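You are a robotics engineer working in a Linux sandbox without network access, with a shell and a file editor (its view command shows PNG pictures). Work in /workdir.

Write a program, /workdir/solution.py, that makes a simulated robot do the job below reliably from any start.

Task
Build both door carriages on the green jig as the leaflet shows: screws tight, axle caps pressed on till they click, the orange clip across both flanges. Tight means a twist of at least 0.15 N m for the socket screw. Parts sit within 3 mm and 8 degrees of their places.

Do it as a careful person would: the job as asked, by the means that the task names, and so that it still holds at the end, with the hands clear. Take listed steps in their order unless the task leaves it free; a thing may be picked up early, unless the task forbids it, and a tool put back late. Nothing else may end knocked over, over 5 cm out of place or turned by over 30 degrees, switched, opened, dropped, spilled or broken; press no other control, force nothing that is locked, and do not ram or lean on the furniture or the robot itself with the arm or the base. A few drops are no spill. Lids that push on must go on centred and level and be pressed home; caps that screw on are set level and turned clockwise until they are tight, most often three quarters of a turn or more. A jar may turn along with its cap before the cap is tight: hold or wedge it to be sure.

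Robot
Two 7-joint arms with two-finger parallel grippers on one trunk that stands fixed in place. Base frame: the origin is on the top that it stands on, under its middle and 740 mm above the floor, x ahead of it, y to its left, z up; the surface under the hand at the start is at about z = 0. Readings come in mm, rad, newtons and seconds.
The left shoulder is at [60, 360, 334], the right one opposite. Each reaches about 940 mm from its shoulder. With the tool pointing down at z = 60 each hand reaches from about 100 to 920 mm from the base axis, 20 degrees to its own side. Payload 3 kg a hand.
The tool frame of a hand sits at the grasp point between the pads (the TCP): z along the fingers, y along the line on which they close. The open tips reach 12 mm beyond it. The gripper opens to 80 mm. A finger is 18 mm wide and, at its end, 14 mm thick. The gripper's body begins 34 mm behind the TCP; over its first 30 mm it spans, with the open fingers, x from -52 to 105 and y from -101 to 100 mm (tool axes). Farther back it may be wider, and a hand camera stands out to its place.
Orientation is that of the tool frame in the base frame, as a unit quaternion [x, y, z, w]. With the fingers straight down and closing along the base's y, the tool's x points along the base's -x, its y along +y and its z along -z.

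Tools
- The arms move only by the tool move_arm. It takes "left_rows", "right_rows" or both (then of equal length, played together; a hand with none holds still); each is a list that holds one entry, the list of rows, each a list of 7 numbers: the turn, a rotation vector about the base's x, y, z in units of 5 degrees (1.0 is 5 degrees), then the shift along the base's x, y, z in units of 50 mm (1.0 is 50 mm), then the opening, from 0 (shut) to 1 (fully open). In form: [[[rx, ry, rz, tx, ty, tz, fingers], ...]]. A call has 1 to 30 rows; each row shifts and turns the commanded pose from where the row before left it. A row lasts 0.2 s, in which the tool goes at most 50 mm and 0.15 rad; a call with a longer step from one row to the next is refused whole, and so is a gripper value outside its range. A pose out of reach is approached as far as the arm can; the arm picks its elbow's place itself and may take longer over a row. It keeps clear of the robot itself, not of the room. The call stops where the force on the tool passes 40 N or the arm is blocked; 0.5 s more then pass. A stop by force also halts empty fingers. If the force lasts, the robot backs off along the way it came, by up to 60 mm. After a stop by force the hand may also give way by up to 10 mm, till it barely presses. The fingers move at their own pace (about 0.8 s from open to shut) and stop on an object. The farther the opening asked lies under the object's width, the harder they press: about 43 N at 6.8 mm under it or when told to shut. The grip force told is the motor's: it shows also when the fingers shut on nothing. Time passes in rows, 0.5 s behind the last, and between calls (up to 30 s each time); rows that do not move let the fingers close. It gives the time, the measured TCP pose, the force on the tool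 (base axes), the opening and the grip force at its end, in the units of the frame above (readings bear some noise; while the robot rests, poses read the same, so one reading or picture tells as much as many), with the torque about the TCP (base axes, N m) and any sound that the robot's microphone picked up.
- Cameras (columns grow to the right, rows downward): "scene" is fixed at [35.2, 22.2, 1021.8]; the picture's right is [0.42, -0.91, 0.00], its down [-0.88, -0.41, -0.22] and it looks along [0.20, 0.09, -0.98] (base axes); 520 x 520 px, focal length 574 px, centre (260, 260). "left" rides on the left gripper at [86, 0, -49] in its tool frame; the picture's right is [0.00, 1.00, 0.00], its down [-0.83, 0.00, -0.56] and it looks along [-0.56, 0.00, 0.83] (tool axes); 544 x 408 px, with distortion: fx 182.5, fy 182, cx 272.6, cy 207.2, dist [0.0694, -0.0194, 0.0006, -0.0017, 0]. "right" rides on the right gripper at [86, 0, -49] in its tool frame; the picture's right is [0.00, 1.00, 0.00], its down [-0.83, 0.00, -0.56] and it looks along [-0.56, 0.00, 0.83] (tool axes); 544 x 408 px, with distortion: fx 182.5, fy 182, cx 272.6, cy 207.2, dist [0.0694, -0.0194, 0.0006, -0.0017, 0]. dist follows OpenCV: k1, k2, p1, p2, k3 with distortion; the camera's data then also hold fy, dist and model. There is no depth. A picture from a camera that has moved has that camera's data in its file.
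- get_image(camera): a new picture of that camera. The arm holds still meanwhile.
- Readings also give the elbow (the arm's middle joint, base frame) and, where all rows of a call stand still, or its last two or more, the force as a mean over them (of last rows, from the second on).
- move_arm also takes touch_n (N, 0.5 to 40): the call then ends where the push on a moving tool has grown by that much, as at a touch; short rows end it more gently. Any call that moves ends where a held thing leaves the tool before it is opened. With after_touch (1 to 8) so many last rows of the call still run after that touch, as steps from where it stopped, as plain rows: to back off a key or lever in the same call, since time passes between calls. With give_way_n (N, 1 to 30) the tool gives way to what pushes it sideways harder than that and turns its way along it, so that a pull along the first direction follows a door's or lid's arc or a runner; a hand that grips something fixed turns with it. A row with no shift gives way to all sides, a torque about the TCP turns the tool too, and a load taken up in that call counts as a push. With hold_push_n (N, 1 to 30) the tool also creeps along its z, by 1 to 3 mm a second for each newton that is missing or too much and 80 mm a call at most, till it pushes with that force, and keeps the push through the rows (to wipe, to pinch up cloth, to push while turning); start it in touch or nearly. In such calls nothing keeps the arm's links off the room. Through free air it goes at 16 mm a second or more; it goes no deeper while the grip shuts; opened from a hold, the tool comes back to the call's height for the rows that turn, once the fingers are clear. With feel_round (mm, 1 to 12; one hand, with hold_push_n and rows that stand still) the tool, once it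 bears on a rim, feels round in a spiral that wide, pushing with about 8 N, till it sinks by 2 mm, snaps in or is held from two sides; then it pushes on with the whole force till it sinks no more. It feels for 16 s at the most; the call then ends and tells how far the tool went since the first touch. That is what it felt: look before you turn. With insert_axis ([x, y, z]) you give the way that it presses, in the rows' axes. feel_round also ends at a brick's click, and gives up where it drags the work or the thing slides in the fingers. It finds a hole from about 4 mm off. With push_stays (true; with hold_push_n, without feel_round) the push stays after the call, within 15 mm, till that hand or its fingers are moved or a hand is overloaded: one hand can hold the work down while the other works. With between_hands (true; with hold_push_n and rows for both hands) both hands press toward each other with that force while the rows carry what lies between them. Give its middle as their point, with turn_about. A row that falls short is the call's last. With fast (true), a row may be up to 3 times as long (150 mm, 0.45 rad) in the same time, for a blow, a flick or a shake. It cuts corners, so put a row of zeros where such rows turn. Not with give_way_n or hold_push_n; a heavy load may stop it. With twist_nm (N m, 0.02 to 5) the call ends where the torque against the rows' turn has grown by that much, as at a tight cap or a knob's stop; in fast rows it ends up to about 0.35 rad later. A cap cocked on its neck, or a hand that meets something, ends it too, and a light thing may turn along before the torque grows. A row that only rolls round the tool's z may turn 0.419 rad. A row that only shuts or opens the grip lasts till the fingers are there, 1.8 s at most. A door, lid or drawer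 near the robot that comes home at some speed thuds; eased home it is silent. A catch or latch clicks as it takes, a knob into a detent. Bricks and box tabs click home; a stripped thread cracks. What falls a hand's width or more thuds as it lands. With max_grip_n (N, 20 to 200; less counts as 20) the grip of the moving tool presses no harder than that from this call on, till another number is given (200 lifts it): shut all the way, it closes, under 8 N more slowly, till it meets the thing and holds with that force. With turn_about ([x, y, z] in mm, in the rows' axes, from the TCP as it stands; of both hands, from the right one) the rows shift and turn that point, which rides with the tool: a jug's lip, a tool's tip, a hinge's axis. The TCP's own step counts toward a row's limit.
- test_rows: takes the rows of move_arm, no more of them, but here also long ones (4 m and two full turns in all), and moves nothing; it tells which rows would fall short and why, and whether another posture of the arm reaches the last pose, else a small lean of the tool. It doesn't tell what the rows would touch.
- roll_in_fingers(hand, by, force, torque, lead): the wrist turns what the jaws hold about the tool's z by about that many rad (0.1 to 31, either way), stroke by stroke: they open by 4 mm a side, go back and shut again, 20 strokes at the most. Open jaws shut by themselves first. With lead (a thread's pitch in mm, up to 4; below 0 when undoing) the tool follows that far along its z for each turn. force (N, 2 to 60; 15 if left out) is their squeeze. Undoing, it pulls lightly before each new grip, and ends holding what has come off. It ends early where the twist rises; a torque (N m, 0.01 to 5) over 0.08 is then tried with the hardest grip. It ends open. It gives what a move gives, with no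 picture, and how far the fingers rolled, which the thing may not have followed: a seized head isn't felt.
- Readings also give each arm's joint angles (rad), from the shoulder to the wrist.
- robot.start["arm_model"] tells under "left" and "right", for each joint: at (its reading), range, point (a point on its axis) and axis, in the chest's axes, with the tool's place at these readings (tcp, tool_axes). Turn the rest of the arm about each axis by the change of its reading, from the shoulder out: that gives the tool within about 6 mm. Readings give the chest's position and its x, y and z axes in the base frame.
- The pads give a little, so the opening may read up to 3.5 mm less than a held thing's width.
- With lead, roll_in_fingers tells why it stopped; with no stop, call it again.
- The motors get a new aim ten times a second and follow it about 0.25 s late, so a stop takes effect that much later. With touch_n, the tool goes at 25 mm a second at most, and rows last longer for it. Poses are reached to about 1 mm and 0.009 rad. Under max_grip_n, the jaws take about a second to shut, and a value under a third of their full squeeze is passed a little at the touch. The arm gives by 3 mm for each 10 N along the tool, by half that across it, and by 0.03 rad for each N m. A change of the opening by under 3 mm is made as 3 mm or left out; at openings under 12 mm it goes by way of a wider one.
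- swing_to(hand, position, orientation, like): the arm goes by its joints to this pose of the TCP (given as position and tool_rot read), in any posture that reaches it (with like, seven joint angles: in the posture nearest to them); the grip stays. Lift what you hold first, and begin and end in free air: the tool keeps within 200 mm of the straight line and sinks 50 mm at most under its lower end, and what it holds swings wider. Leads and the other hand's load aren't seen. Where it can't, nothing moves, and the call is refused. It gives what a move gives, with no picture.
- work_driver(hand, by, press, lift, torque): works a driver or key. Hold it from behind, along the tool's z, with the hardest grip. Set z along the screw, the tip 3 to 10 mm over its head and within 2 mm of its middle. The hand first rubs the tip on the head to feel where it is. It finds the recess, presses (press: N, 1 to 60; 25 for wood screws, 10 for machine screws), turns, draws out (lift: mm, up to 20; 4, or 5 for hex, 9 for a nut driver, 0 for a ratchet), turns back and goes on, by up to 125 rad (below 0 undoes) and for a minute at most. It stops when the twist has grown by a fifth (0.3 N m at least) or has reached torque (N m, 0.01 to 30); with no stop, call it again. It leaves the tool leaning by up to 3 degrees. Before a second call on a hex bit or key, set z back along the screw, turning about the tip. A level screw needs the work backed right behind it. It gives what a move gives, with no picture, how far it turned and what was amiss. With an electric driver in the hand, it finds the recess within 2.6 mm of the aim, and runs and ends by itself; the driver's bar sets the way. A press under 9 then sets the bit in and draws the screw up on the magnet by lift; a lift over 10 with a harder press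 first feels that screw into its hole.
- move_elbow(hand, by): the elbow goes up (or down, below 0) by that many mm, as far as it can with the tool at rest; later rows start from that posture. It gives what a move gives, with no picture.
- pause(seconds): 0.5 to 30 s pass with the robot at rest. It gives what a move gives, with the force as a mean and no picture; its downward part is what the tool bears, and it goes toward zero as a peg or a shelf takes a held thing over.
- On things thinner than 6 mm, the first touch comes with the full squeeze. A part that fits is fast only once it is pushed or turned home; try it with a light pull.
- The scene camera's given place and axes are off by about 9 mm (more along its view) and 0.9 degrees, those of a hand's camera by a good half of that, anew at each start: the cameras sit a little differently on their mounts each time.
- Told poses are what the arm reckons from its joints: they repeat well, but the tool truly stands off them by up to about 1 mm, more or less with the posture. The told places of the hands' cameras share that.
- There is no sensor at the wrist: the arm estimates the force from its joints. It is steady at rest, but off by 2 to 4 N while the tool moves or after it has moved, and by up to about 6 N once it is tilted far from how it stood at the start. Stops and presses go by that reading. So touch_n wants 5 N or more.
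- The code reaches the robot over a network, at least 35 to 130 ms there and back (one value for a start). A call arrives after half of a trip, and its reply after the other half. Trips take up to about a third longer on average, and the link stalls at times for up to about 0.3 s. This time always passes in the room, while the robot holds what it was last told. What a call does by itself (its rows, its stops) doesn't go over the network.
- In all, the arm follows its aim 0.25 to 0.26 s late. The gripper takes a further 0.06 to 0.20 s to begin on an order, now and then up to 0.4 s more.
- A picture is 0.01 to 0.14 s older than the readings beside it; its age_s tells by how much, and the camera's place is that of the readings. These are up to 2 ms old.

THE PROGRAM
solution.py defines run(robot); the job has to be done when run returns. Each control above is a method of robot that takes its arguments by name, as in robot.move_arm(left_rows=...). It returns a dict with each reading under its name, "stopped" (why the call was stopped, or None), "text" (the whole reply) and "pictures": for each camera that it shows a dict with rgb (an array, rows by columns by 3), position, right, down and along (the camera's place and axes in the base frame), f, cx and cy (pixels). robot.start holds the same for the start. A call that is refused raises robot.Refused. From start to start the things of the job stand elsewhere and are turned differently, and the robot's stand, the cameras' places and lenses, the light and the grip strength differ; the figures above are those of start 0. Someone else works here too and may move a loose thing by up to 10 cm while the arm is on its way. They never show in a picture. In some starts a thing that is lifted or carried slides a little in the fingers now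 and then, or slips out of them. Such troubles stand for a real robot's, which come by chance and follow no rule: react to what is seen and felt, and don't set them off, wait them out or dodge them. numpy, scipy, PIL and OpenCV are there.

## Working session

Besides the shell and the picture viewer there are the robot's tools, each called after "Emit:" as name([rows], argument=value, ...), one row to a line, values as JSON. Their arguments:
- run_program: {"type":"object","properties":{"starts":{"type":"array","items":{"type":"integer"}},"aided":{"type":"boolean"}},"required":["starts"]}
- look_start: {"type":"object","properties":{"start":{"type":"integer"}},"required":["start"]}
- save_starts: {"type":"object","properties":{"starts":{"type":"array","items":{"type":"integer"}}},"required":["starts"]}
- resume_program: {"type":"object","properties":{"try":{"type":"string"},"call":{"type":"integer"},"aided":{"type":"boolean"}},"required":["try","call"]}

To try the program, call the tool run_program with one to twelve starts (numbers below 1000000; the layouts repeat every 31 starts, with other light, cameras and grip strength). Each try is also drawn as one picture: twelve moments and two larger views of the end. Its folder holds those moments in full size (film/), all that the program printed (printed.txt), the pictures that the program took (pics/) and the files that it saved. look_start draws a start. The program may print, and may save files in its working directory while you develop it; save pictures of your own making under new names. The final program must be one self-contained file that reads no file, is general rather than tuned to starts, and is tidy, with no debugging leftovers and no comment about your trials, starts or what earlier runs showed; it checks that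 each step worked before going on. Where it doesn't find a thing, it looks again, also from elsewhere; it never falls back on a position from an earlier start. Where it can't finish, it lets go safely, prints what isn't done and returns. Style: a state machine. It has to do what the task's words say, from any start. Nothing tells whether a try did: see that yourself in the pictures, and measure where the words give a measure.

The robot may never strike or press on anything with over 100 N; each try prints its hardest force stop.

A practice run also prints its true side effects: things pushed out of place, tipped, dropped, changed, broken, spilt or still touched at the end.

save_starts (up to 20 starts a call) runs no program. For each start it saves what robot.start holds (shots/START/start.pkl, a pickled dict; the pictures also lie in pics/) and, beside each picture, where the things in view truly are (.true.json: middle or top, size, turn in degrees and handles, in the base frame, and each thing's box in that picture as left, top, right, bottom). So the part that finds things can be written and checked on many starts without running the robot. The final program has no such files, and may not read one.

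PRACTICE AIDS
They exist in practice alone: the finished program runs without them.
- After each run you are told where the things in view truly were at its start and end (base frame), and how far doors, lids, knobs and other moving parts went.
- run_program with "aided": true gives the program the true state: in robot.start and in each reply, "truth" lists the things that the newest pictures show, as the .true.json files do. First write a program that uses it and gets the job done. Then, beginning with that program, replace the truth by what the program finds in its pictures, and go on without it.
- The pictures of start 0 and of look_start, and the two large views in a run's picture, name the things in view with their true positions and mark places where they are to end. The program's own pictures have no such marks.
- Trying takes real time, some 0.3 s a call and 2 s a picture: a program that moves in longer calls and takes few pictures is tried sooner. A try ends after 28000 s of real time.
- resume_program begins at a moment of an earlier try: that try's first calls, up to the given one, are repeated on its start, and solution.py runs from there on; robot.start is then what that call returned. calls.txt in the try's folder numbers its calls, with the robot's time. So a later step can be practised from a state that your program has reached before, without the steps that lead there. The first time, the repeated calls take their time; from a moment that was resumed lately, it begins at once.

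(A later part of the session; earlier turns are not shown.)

View /workdir/tmp/a.png

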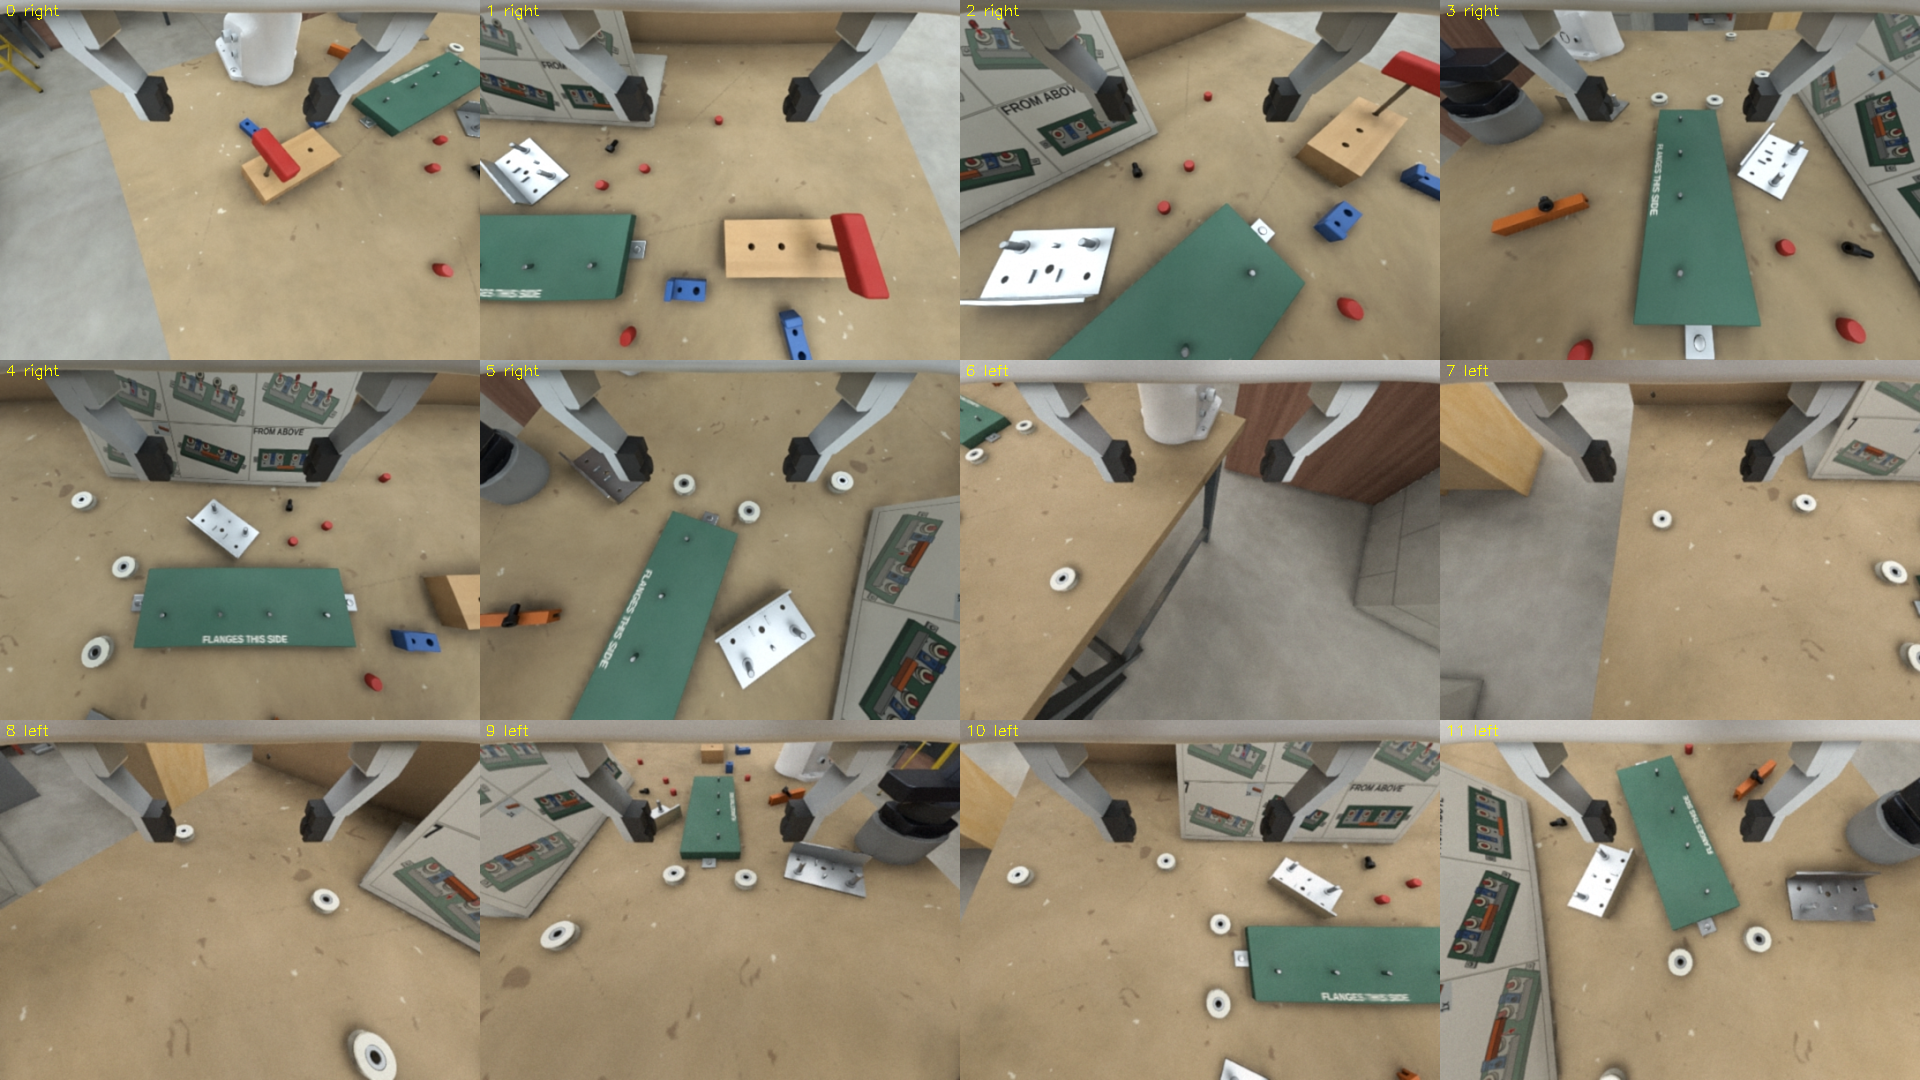

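```bash
cd /workdir; ls; ls src dev runs; wc -l src/*.py dev/*.py; cat src/10_head.py src/20_shapes.py
```

```text
dev
pics
runs
shots
solution.py
src
start0
tmp
dev:
__pycache__
base0.py
base1.py
cal0.py
cam0.py
fit0.py
fit1.py
kin0.py
meas0.py
mont.py
smont.py
survey0.py

runs:
002_start1
003_start0
004_start0
005_start0
006_start0
007_start0
008_start0
009_start0
010_start0
010_start31
011_start31
012_start31
013_start31
014_start31
015_start31
016_start31
017_start31
018_start31
019_start31
020_start31
021_start1

src:
10_head.py
20_shapes.py
50_chain.py
60_arm.py
   91 src/10_head.py
  104 src/20_shapes.py
  110 src/50_chain.py
  253 src/60_arm.py
   31 dev/base0.py
   74 dev/base1.py
   73 dev/cal0.py
   31 dev/cam0.py
  101 dev/fit0.py
   14 dev/fit1.py
   18 dev/kin0.py
   27 dev/meas0.py
   10 dev/mont.py
    8 dev/smont.py
   22 dev/survey0.py
  967 total
"""Builds two sliding-door carriages on the green jig with a two-armed robot.

A state machine surveys the table with the hand cameras and then works through the leaflet: brackets,
blocks, screws, wheels, caps, clip.  Each part is looked at, picked, measured in the fingers, fitted by
touch and checked.  Lengths are in mm, forces in N, and poses are 4 x 4 matrices in the base frame.
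"""
import itertools
from dataclasses import dataclass, field

import cv2
import numpy as np
from scipy.optimize import least_squares
from scipy.spatial.transform import Rotation

cv2.setNumThreads(1)

UP = np.array([0.0, 0.0, 1.0])


class Trouble(Exception):
    """A step did not go as planned; the state machine looks again and retries."""


# ---------------------------------------------------------------------------------------------- frames

def frame(x=0.0, y=0.0, z=0.0, yaw=0.0, pitch=0.0, roll=0.0):
    """Pose from a position and angles in degrees about z, then the new y, then the new x."""
    a, b, c = np.radians([yaw, pitch, roll])
    ca, sa, cb, sb, cc, sc = np.cos(a), np.sin(a), np.cos(b), np.sin(b), np.cos(c), np.sin(c)
    return np.array([[ca * cb, ca * sb * sc - sa * cc, ca * sb * cc + sa * sc, x],
                     [sa * cb, sa * sb * sc + ca * cc, sa * sb * cc - ca * sc, y],
                     [-sb, cb * sc, cb * cc, z],
                     [0.0, 0.0, 0.0, 1.0]])


def tool_frame(x, y, z, yaw=0.0, tilt=0.0):
    """Tool pose with the fingers down; the camera looks toward yaw, and a positive tilt raises it."""
    return frame(x, y, z, yaw, 180.0 + tilt)


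def rigid(position, rotation):
    pose = np.eye(4)
    pose[:3, :3], pose[:3, 3] = rotation, position
    return pose


def inverse(pose):
    return rigid(-pose[:3, :3].T @ pose[:3, 3], pose[:3, :3].T)


def carry(pose, points):
    """Points given in the frame (or the stack of frames) pose, in the frame that pose is given in."""
    return np.asarray(points, float) @ np.swapaxes(pose[..., :3, :3], -1, -2) + (
        pose[:3, 3] if pose.ndim == 2 else pose[:, None, :3, 3])


def shifted(pose, by):
    moved = pose.copy()
    moved[..., :3, 3] += by
    return moved


def turn_between(start, goal):
    """Rotation vector, in base axes, that takes the one orientation to the other."""
    return Rotation.from_matrix(goal[..., :3, :3] @ np.swapaxes(start[..., :3, :3], -1, -2)).as_rotvec()


def gap(a, b):
    """Distance in mm and angle in degrees between two poses."""
    return norm(a[:3, 3] - b[:3, 3]), np.degrees(norm(turn_between(a, b)))


def between(start, goal, step, turn):
    """Poses on the straight way to goal, at most step mm and turn rad apart."""
    shift, spin = goal[:3, 3] - start[:3, 3], turn_between(start, goal)
    count = max(1, int(np.ceil(max(norm(shift) / step, norm(spin) / turn))))
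    return [rigid(start[:3, 3] + shift * s, Rotation.from_rotvec(spin * s).as_matrix() @ start[:3, :3])
            for s in np.arange(1, count + 1) / count]


def heading(pose):
    return np.degrees(np.arctan2(pose[1, 0], pose[0, 0]))


def norm(vectors):
    return np.linalg.norm(vectors, axis=-1)


def unit(vectors):
    return vectors / np.maximum(norm(vectors), 1e-9)[..., None]


# ---------------------------------------------------------------------------------------------- shapes

class Box:
    """A box along the axes of its part."""

    def __init__(self, low, high):
        self.low, self.high = np.array(low, float), np.array(high, float)
        points, tangents = [], []
        for axis in range(3):
            count = int(np.clip((self.high - self.low)[axis] / 3, 2, 16))
            others = [(axis + 1) % 3, (axis + 2) % 3]
            for corner in itertools.product(*np.c_[self.low, self.high][others]):
                edge = np.empty((count, 3))
                edge[:, axis] = np.linspace(self.low[axis], self.high[axis], 2 * count + 1)[1::2]
                edge[:, others] = corner
                points.append(edge)
                tangents.append(np.tile(np.eye(3)[axis], (count, 1)))
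        self.outline = np.vstack(points), np.vstack(tangents)
        self.corners = np.array(list(itertools.product(*np.c_[self.low, self.high])))

    def edges(self, eye):
        """Points on the edges, and the edges' directions there."""
        return self.outline

    def distance(self, points):
        beyond = np.abs(points - (self.low + self.high) / 2) - (self.high - self.low) / 2
        return norm(np.maximum(beyond, 0)) + np.minimum(beyond.max(-1), 0)

    def hides(self, points, eye):
        """Which of the points the shape hides from the eye."""
        rays = eye - points + 1e-9
        first, second = (self.low + 0.05 - points) / rays, (self.high - 0.05 - points) / rays
        enter, leave = np.minimum(first, second).max(1), np.maximum(first, second).min(1)
        return (enter < leave) & (leave > 0) & (enter < 1)


class Cylinder:
    """A cylinder along the z axis of its part."""

    def __init__(self, x, y, radius, bottom, top):
        self.centre, self.radius, self.bottom, self.top = np.array([x, y], float), radius, bottom, top
        angles = np.linspace(0, 2 * np.pi, 4 * int(np.clip(radius * 0.8, 3, 8)), endpoint=False)
        self.spokes = np.c_[np.cos(angles), np.sin(angles)]
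        self.corners = np.vstack([self.rim(bottom)[0], self.rim(top)[0]])

    def rim(self, height):
        level = np.zeros(len(self.spokes))
        return (np.c_[self.centre + self.radius * self.spokes, level + height],
                np.c_[-self.spokes[:, 1], self.spokes[:, 0], level])

    def edges(self, eye):
        toward = eye[:2] - self.centre
        spread = np.arccos(min(self.radius / max(norm(toward), 1e-6), 1))
        heights = np.linspace(self.bottom, self.top, 2 * int(np.clip((self.top - self.bottom) / 2, 1, 8)) + 1)[1::2]
        pieces = [self.rim(self.bottom), self.rim(self.top)]
        for angle in np.arctan2(toward[1], toward[0]) + np.array([spread, -spread]):
            foot = self.centre + self.radius * np.array([np.cos(angle), np.sin(angle)])
            pieces.append((np.c_[np.tile(foot, (len(heights), 1)), heights], np.tile(UP, (len(heights), 1))))
        return tuple(np.vstack(column) for column in zip(*pieces))

    def distance(self, points):
        across = norm(points[..., :2] - self.centre) - self.radius
        along = np.abs(points[..., 2] - (self.bottom + self.top) / 2) - (self.top - self.bottom) / 2
        return np.hypot(np.maximum(across, 0), np.maximum(along, 0)) + np.minimum(np.maximum(across, along), 0)

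    def hides(self, points, eye):
        rays, offsets = eye - points + 1e-9, points[:, :2] - self.centre
        a, b = (rays[:, :2] ** 2).sum(1), (offsets * rays[:, :2]).sum(1)
        square = b * b - a * ((offsets ** 2).sum(1) - (self.radius - 0.05) ** 2)
        root = np.sqrt(np.maximum(square, 0))
        first = (self.bottom + 0.05 - points[:, 2]) / rays[:, 2]
        second = (self.top - 0.05 - points[:, 2]) / rays[:, 2]
        enter = np.maximum((-b - root) / a, np.minimum(first, second))
        leave = np.minimum((-b + root) / a, np.maximum(first, second))
        return (square > 0) & (enter < leave) & (leave > 0) & (enter < 1)


class Kind:
    """What a thing is made of: solids, and rings (x, y, radius, height) that show on its faces."""

    def __init__(self, name, solids, rings=(), margin=0.0):
        self.name, self.solids, self.margin = name, solids, margin
        self.rings = [Cylinder(x, y, radius, z, z).rim(z) for x, y, radius, z in rings]
        self.corners = np.vstack([solid.corners for solid in solids])
        self.middle = (self.corners.min(0) + self.corners.max(0)) / 2
        self.radius = norm(self.corners - self.middle).max()

    def distance(self, points):
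        return np.min([solid.distance(points) for solid in self.solids], 0) - self.margin


@dataclass(eq=False)
class Thing:
    kind: Kind
    pose: np.ndarray

    @property
    def middle(self):
        return carry(self.pose, self.kind.middle)

    def distance(self, points):
        return self.kind.distance(carry(inverse(self.pose), points))
```

```bash
cd /workdir; cat src/50_chain.py src/60_arm.py
```

```text
# ------------------------------------------------------------------------------------------ kinematics

def ball_row(start, end, radius, count):
    return [(*point, radius) for point in np.linspace(start, end, count)]


def finger_points():
    """Outline of the finger on the +y side, for a shut gripper."""
    points = [(x, y, TIP) for x in np.linspace(-9, 9, 4) for y in np.linspace(0, 14.5, 4)]
    for z, inner, outer in ((8, 0, 15.5), (3, 0, 16.5), (-3, 0, 18), (-10, 5, 21), (-18, 10, 25), (-27, 10, 26)):
        middle = (inner + outer) / 2
        points += [(x, y, z) for x in (-9, 9) for y in (inner, middle, outer)] + [(0, outer, z)]
    return np.array(points, float)


TIP = 12.7                      # how far the finger tips reach beyond the TCP
FINGER = finger_points()
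PALM = np.array(                # gripper body, camera and wrist flange as balls in the tool frame
    [ball for x in (-15, 15) for z in (-51, -78, -105) for ball in ball_row((x, -85, z), (x, 85, z), 17, 8)]
    + ball_row((-36, -25, -56), (-36, 25, -56), 17, 3) + ball_row((-36, -25, -85), (-36, 25, -85), 17, 3)
    + ball_row((90, -8, -48), (90, 8, -48), 17, 2) + ball_row((72, 0, -70), (42, 0, -98), 14, 3)
    + ball_row((45, -45, -135), (45, 45, -135), 30, 3) + ball_row((0, 0, -140), (0, 0, -240), 50, 4))


class Chain:
    """Kinematics of one arm; all methods work on stacks of postures."""

    def __init__(self, model, chest, sign):
        self.sign = sign
        self.rest = np.array(model['at'])
        self.low, self.high = np.array(model['range']).T
        self.points = np.array(model['point']) + chest
        self.axes = unit(np.array(model['axis']))
        self.cross = np.cross(np.eye(3)[None], self.axes[:, None])
        self.tool = rigid(np.array(model['tcp']) + chest,
                          Rotation.from_matrix(np.array(model['tool_axes']).T).as_matrix())
        self.shoulder = self.points[0]

    def forward(self, joints):
        """Tool poses, and a point and the direction of each joint's axis."""
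        angles = (joints - self.rest)[:, :, None, None]
        turns = np.eye(3) + np.sin(angles) * self.cross + (1 - np.cos(angles)) * (self.cross @ self.cross)
        pose = np.tile(np.eye(4), (len(joints), 1, 1))
        rotation, shift = pose[:, :3, :3], pose[:, :3, 3]
        points, axes = np.empty((2, len(joints), 7, 3))
        for k in range(7):
            points[:, k] = rotation @ self.points[k] + shift
            axes[:, k] = rotation @ self.axes[k]
            rotation[:] = rotation @ turns[:, k]
            shift[:] = points[:, k] - rotation @ self.points[k]
        return pose @ self.tool, points, axes

    def step_toward(self, joints, goals, damping):
        """Least joint motion toward the goals, the projector onto the arm's free motion, and the error left."""
        pose, points, axes = self.forward(joints)
        error = np.hstack([(goals[:, :3, 3] - pose[:, :3, 3]) / 1000, turn_between(pose, goals)])
        columns = np.concatenate([np.cross(axes, pose[:, None, :3, 3] - points) / 1000, axes], axis=2)
        jacobian = columns.transpose(0, 2, 1)
        pseudo = columns @ np.linalg.inv(jacobian @ columns + damping * np.eye(6))
        return (pseudo @ error[..., None])[..., 0], np.eye(7) - pseudo @ jacobian, error

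    def guess(self, goals):
        """A posture with the elbow up that is near the one for each goal."""
        wrist = goals[:, :3, 3] - 207 * goals[:, :3, 2] - self.shoulder
        azimuth = np.arctan2(wrist[:, 1], wrist[:, 0])
        yaw = np.arctan2(-goals[:, 0, 1], goals[:, 1, 1])
        reach = np.clip((norm(wrist[:, :2]) - 300) / 500, 0, 1)
        middle = (self.low[6] + self.high[6]) / 2
        roll = (self.sign * (azimuth - yaw) - middle + np.pi) % (2 * np.pi) - np.pi + middle
        zero = np.zeros(len(goals))
        return np.stack([self.sign * azimuth, reach - 0.1, zero, 2.9 - 1.7 * reach, zero, 0.3 + 0.7 * reach, roll], 1)

    def solve(self, goals, seeds=None):
        """Postures with the elbow up that reach the goals, and whether they do so inside the joints' ranges."""
        joints = self.guess(goals) if seeds is None else np.array(seeds, float)
        spare = np.array([0.1, 0.1, 0.1, 0.03, 0.15, 0.12, 0.15])
        for round_ in range(14):
            step, free, error = self.step_toward(joints, goals, 1e-3 if round_ < 6 else 1e-5)
            if round_ < 10:
                step -= np.clip(free[:, :, 2] * joints[:, 2:3] / (free[:, 2, 2:3] + 0.05), -0.3, 0.3)
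            step /= np.maximum(1, np.abs(step).max(1) / 0.6)[:, None]
            joints = np.clip(joints + step, self.low - 0.4, self.high + [0.4, 0.4, 0.4, 0.1, 0.4, 0.4, 0.4])
        inside = ((joints > self.low + spare) & (joints < self.high - spare)).all(1)
        return joints, inside & (norm(error[:, :3]) < 5e-4) & (norm(error[:, 3:]) < 5e-3)

    def track(self, joints, poses):
        """The postures that the robot takes when it follows the poses from the given posture."""
        joints, postures = joints[None], []
        for pose in poses:
            for share in (0.5, 1.0, 1.0):
                joints = joints + share * self.step_toward(joints, pose[None], 1e-6)[0]
            postures.append(joints[0])
        return np.array(postures)

    def limbs(self, joints):
        """Tool poses, and balls (x, y, z, radius) that cover shoulder, upper arm, forearm and wrist."""
        pose, points, axes = self.forward(joints)
        shoulder, upper, elbow, wrist = points[:, 0], points[:, 2], points[:, 3], points[:, 4]
        along, side = self.sign * axes[:, 4], self.sign * axes[:, 5]
        rows = ((shoulder - 62 * axes[:, 1], shoulder + 62 * axes[:, 1], 62, 3),
                (shoulder, upper, 60, 6),
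                (elbow - 58 * axes[:, 3], elbow + 58 * axes[:, 3], 58, 3),
                (wrist - 384 * along, wrist - 220 * along, 58, 4),
                (wrist - 190 * along + 50 * side, wrist - 50 * along + 90 * side, 42, 4),
                (wrist, wrist + 80 * side, 52, 3))
        balls = [np.c_[start + (end - start) * s, np.full(len(joints), radius)]
                 for start, end, radius, count in rows for s in np.linspace(0, 1, count)]
        return pose, np.stack(balls, 1)


# ------------------------------------------------------------------------------------------------ room

POST = Kind('post', [Cylinder(0, 0, 50, 0, 90), Box((-125, -26, 88), (82, 26, 118))], margin=3)
MAST = Kind('mast', [Cylinder(0, 0, 25, 0, 950)], margin=22)
FOOT = Kind('arm base', [Cylinder(0, 0, 74, 0, 120), Box((-155, -96, 0), (-5, 96, 90)), Cylinder(0, 0, 60, 0, 300)],
            margin=28)
FAR = 30.0                      # clearances are worked out up to this distance


class Room:
    """Everything that an arm has to keep clear of."""

    def __init__(self):
        self.arms = []
        self.things = []
        self.body = [Thing(POST, frame()), Thing(MAST, frame(-12, 0, 103, pitch=-10.5))]

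    @staticmethod
    def hand_balls(opening, load):
        """Fingers, carried part and gripper in the tool frame, swollen by the room that each of them needs."""
        finger = FINGER + [0, opening / 2, 0]
        small = [finger, finger * [1, -1, 1]] + ([] if load is None else [load])
        small = np.vstack(small)
        return np.c_[small, np.full(len(small), 1.0)], PALM + [0, 0, 0, 6]

    def clearance(self, arm, joints, opening, load=None, skip=()):
        """For each posture, the room left around the arm in mm; below 0 it is too close to something."""
        poses, limbs = arm.chain.limbs(joints)
        small, palm = self.hand_balls(opening, load)
        hand = np.vstack([small, palm])
        centres = np.concatenate([carry(poses, hand[:, :3]), limbs[:, :, :3]], 1)
        radii = np.r_[hand[:, 3], limbs[0, :, 3] + 8]
        big = slice(len(small), None)
        room = np.full(centres.shape[:2], FAR)
        room[:, big] = np.minimum(centres[:, big, 2] - radii[big], FAR)
        room[:, :len(small)][centres[:, :len(small), 2] < -0.5] = -1
        own = Thing(FOOT, frame(*arm.chain.shoulder[:2]))
        for thing in self.things + self.body + [own] + [Thing(FOOT, frame(*other.chain.shoulder[:2]))
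                                                        for other in self.arms if other is not arm]:
            if thing in skip:
                continue
            reach = thing.kind.radius + thing.kind.margin + radii + FAR
            near = ((centres - thing.middle) ** 2).sum(-1) < reach ** 2
            if thing is own:
                near[:, len(hand):len(hand) + 16] = False
            if near.any():
                left = thing.distance(centres[near]) - np.broadcast_to(radii, near.shape)[near]
                room[near] = np.minimum(room[near], left)
        least = room.min(1)
        palms = slice(len(small), len(hand))
        apart = norm(centres[:, palms, None] - limbs[:, None, :9, :3]) - radii[palms, None] - limbs[0, :9, 3]
        least = np.minimum(least, apart.min((1, 2)) - 16)
        for other in self.arms:
            if other is not arm:
                balls = other.balls()
                balls = balls[norm(balls[:, None, :3] - centres[:, -30::2].reshape(-1, 3)).min(1) < 330]
                if len(balls):
                    apart = norm(centres[:, big, None] - balls[:, :3]) - radii[big, None] - balls[:, 3]
                    least = np.minimum(least, apart.min((1, 2)) - 18)
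        return least


# ---------------------------------------------------------------------------------------------- motion

class Blocked(Trouble):
    """The arm did not get where it was sent."""


class Dropped(Trouble):
    """The part left the fingers."""


class Link:
    """Calls the robot and keeps its latest readings."""

    def __init__(self, robot):
        self.robot, self.readings = robot, robot.start

    def call(self, control, **arguments):
        try:
            self.readings = getattr(self.robot, control)(**arguments)
        except self.robot.Refused as refusal:
            raise Blocked(f'{control} was refused: {refusal}') from None
        return self.readings


class Arm:
    """Moves one arm: straight short moves, and travel along planned ways."""

    def __init__(self, link, room, side):
        start = link.robot.start
        self.link, self.room, self.side = link, room, side
        self.sign = 1 if side == 'right' else -1
        self.chain = Chain(start['arm_model'][side], np.array(start['chest position']), self.sign)
        self.order = float(np.clip(self.opening, 0, 80))       # the opening that the fingers are told to keep
        self.load = None                                       # corners of the carried part, in the tool frame
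        room.arms.append(self)

    def reading(self, name):
        return np.array(self.link.readings[f'{self.side}_{name}'], float)

    @property
    def pose(self):
        return rigid(self.reading('position'), Rotation.from_quat(self.reading('tool_rot')).as_matrix())

    @property
    def joints(self):
        return self.reading('joint angles')

    @property
    def opening(self):
        return float(self.reading('opening'))

    def balls(self):
        pose, limbs = self.chain.limbs(self.joints[None])
        hand = np.array([(0, y, z, 48) for y in (-62, 0, 62) for z in (-30, -90)] + [(80, 0, -60, 35)]
                        + ball_row((0, 0, -140), (0, 0, -240), 55, 3), float)
        return np.vstack([limbs[0], np.c_[carry(pose[0], hand[:, :3]), hand[:, 3]]])

    def clearance(self, joints, opening=None, skip=()):
        return self.room.clearance(self, joints, self.opening if opening is None else opening, self.load, skip)

    def send(self, poses, rests=0, **options):
        """One call that leads the tool from where it is through the poses; gives the reason if it stopped."""
        rows, last = [], self.pose
        for pose in poses:
            rows.append([*np.degrees(turn_between(last, pose)) / 5, *(pose - last)[:3, 3] / 50, self.order / 80])
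            last = pose
        rows += [[0.0] * 6 + [self.order / 80]] * rests
        reply = self.link.call('move_arm', **{f'{self.side}_rows': [np.array(rows).tolist()]}, **options)
        self.check_load()
        return reply['stopped']

    def check_load(self):
        if self.load is not None and (self.opening < 1.5 or 'left the tool' in (self.link.readings['stopped'] or '')):
            self.load = None
            raise Dropped('the part left the fingers')

    def move(self, poses, rests=0):
        """Follows the poses through free air."""
        for first in range(0, len(poses), 28):
            batch = poses[first:first + 28]
            stopped = self.send(batch, rests if first + 28 >= len(poses) else 0)
            distance, angle = gap(self.pose, batch[-1])
            if stopped or distance > 5 or angle > 3:
                raise Blocked(stopped or f'the {self.side} arm fell short')

    def line(self, goal, step=20.0, rests=0):
        self.move(between(self.pose, goal, step, 0.12), rests)

    def feel(self, goal, force=6.0, step=4.0):
        """Goes toward the goal until it touches something; tells whether it did."""
        poses = between(self.pose, goal, step, 0.1)
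        return any(self.send(poses[first:first + 30], touch_n=force) for first in range(0, len(poses), 30))

    def grip(self, opening):
        self.order = float(np.clip(opening, 0, 80))
        if opening > 0:
            self.load = None
        self.send([], rests=1)

    def swing(self, pose, posture):
        reply = self.link.call('swing_to', hand=self.side, position=pose[:3, 3].tolist(), like=posture.tolist(),
                               orientation=Rotation.from_matrix(pose[:3, :3]).as_quat().tolist())
        self.check_load()
        if reply['stopped']:
            raise Blocked(reply['stopped'])

    def stretch(self, start, end, step):
        """Postures between two others, near enough together to be rows of one call."""
        poses = self.chain.forward(np.linspace(start, end, 13))[0]
        most = max(norm(np.diff(poses[:, :3, 3], axis=0)).max() / step,
                   norm(turn_between(poses[:-1], poses[1:])).max() / 0.125, np.abs(end - start).max() / 12 / 0.2)
        return np.linspace(start, end, max(1, int(np.ceil(12 * most))) + 1)[1:]

    def detours(self, start, end):
        """Lists of postures to pass on the way, the plainest first."""
        yield []
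        ends = np.array([start, end])
        poses = self.chain.forward(ends)[0]
        outward = unit((poses[:, :3, 3] - self.chain.shoulder) * [1, 1, 0])
        for height, out in ((25, 0), (60, 15), (110, 30), (110, -60), (190, 40), (190, -90)):
            raised, fine = self.chain.solve(shifted(poses, height * UP + out * outward), ends)
            if fine.any():
                yield list(raised[fine])
        random = np.random.default_rng(0)
        for count in range(150):
            vias = ends + random.normal(size=(2, 7)) * [0.35, 0.3, 0, 0.3, 0.3, 0.35, 0.6] - [0, 0.25, 0, 0, 0, 0, 0]
            vias = np.clip(vias, self.chain.low + 0.2, self.chain.high - [0.2, 0.2, 0.2, 0.06, 0.2, 0.2, 0.2])
            yield [vias.mean(0)] if count % 3 == 0 else list(vias)

    def route(self, end, opening, step):
        """Postures that lead to the end posture and keep well clear of the room."""
        start, best = self.joints, (-np.inf, None)
        ends = self.clearance(np.array([start, end]), opening)
        for count, vias in enumerate(self.detours(start, end)):
            stops = [start, *vias, end]
            path = np.vstack([self.stretch(a, b, step) for a, b in zip(stops, stops[1:])])
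            dense = np.vstack([path, (path + np.vstack([start, path[:-1]])) / 2])
            away = norm((dense[:, None] - [start, end]) * [1, 1, 0.5, 1, 0.4, 0.6, 0.3])
            wanted = np.minimum(12, (np.minimum(ends, 12) - 1 + 30 * away).min(1))
            spare = (self.clearance(dense, opening) - wanted).min()
            if spare >= 0:
                return path
            best = max(best, (spare - 0.01 * len(path), path), key=lambda entry: entry[0])
            if count > 30 and best[0] > -7:
                break
        if best[0] < -9:
            raise Blocked(f'no clear way for the {self.side} arm')
        return best[1]

    def strays(self, postures, planned):
        """How far the elbow is from its planned place; huge where a joint is at its end."""
        elbows = self.chain.forward(np.vstack([postures, planned]))[1][:, 3]
        inside = ((postures > self.chain.low + 0.01) & (postures < self.chain.high - 0.01)).all(1)
        twisted = np.abs(postures - planned)[:, [2, 4]].max(1) > 1.1
        return np.where(inside & ~twisted, norm(elbows[:len(postures)] - elbows[len(postures):]), np.inf)

    def travel(self, goal, posture=None, opening=None):
        """Goes to the goal by a planned way, putting the elbow back wherever the robot would let it drift."""
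        if posture is None:
            (posture,), (fine,) = self.chain.solve(goal[None])
            if not fine:
                raise Blocked(f'out of reach of the {self.side} arm')
        if opening is not None:
            self.order = float(opening)
        width = max(self.opening, self.order)
        path = self.route(posture, width, 42.0 if self.load is None else 26.0)
        poses = self.chain.forward(path)[0]
        poses[-1] = goal
        done = 0
        while done < len(path):
            postures = self.chain.track(self.joints, poses[done:])
            floor = np.minimum(self.clearance(path[done:], width), 5) - 2
            fine = (self.strays(postures, path[done:]) < 110) & (self.clearance(postures, width) >= floor)
            count = len(fine) if fine.all() else int(np.argmin(fine))
            self.move(poses[done:done + count], rests=int(fine.all()))
            done += count
            if done < len(path):
                self.swing(poses[done], path[done])
                done += 1
        if self.strays(self.joints[None], posture[None])[0] > 60:
            self.swing(goal, posture)
        if abs(self.opening - self.order) > 3 and self.order > 0:
            self.grip(self.order)

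    def park(self):
        x, y = self.chain.shoulder[:2] + [185, -295 * self.sign]
        goal = tool_frame(x, y, 270, -58 * self.sign)
        if gap(self.pose, goal)[0] > 10:
            self.travel(goal)
```

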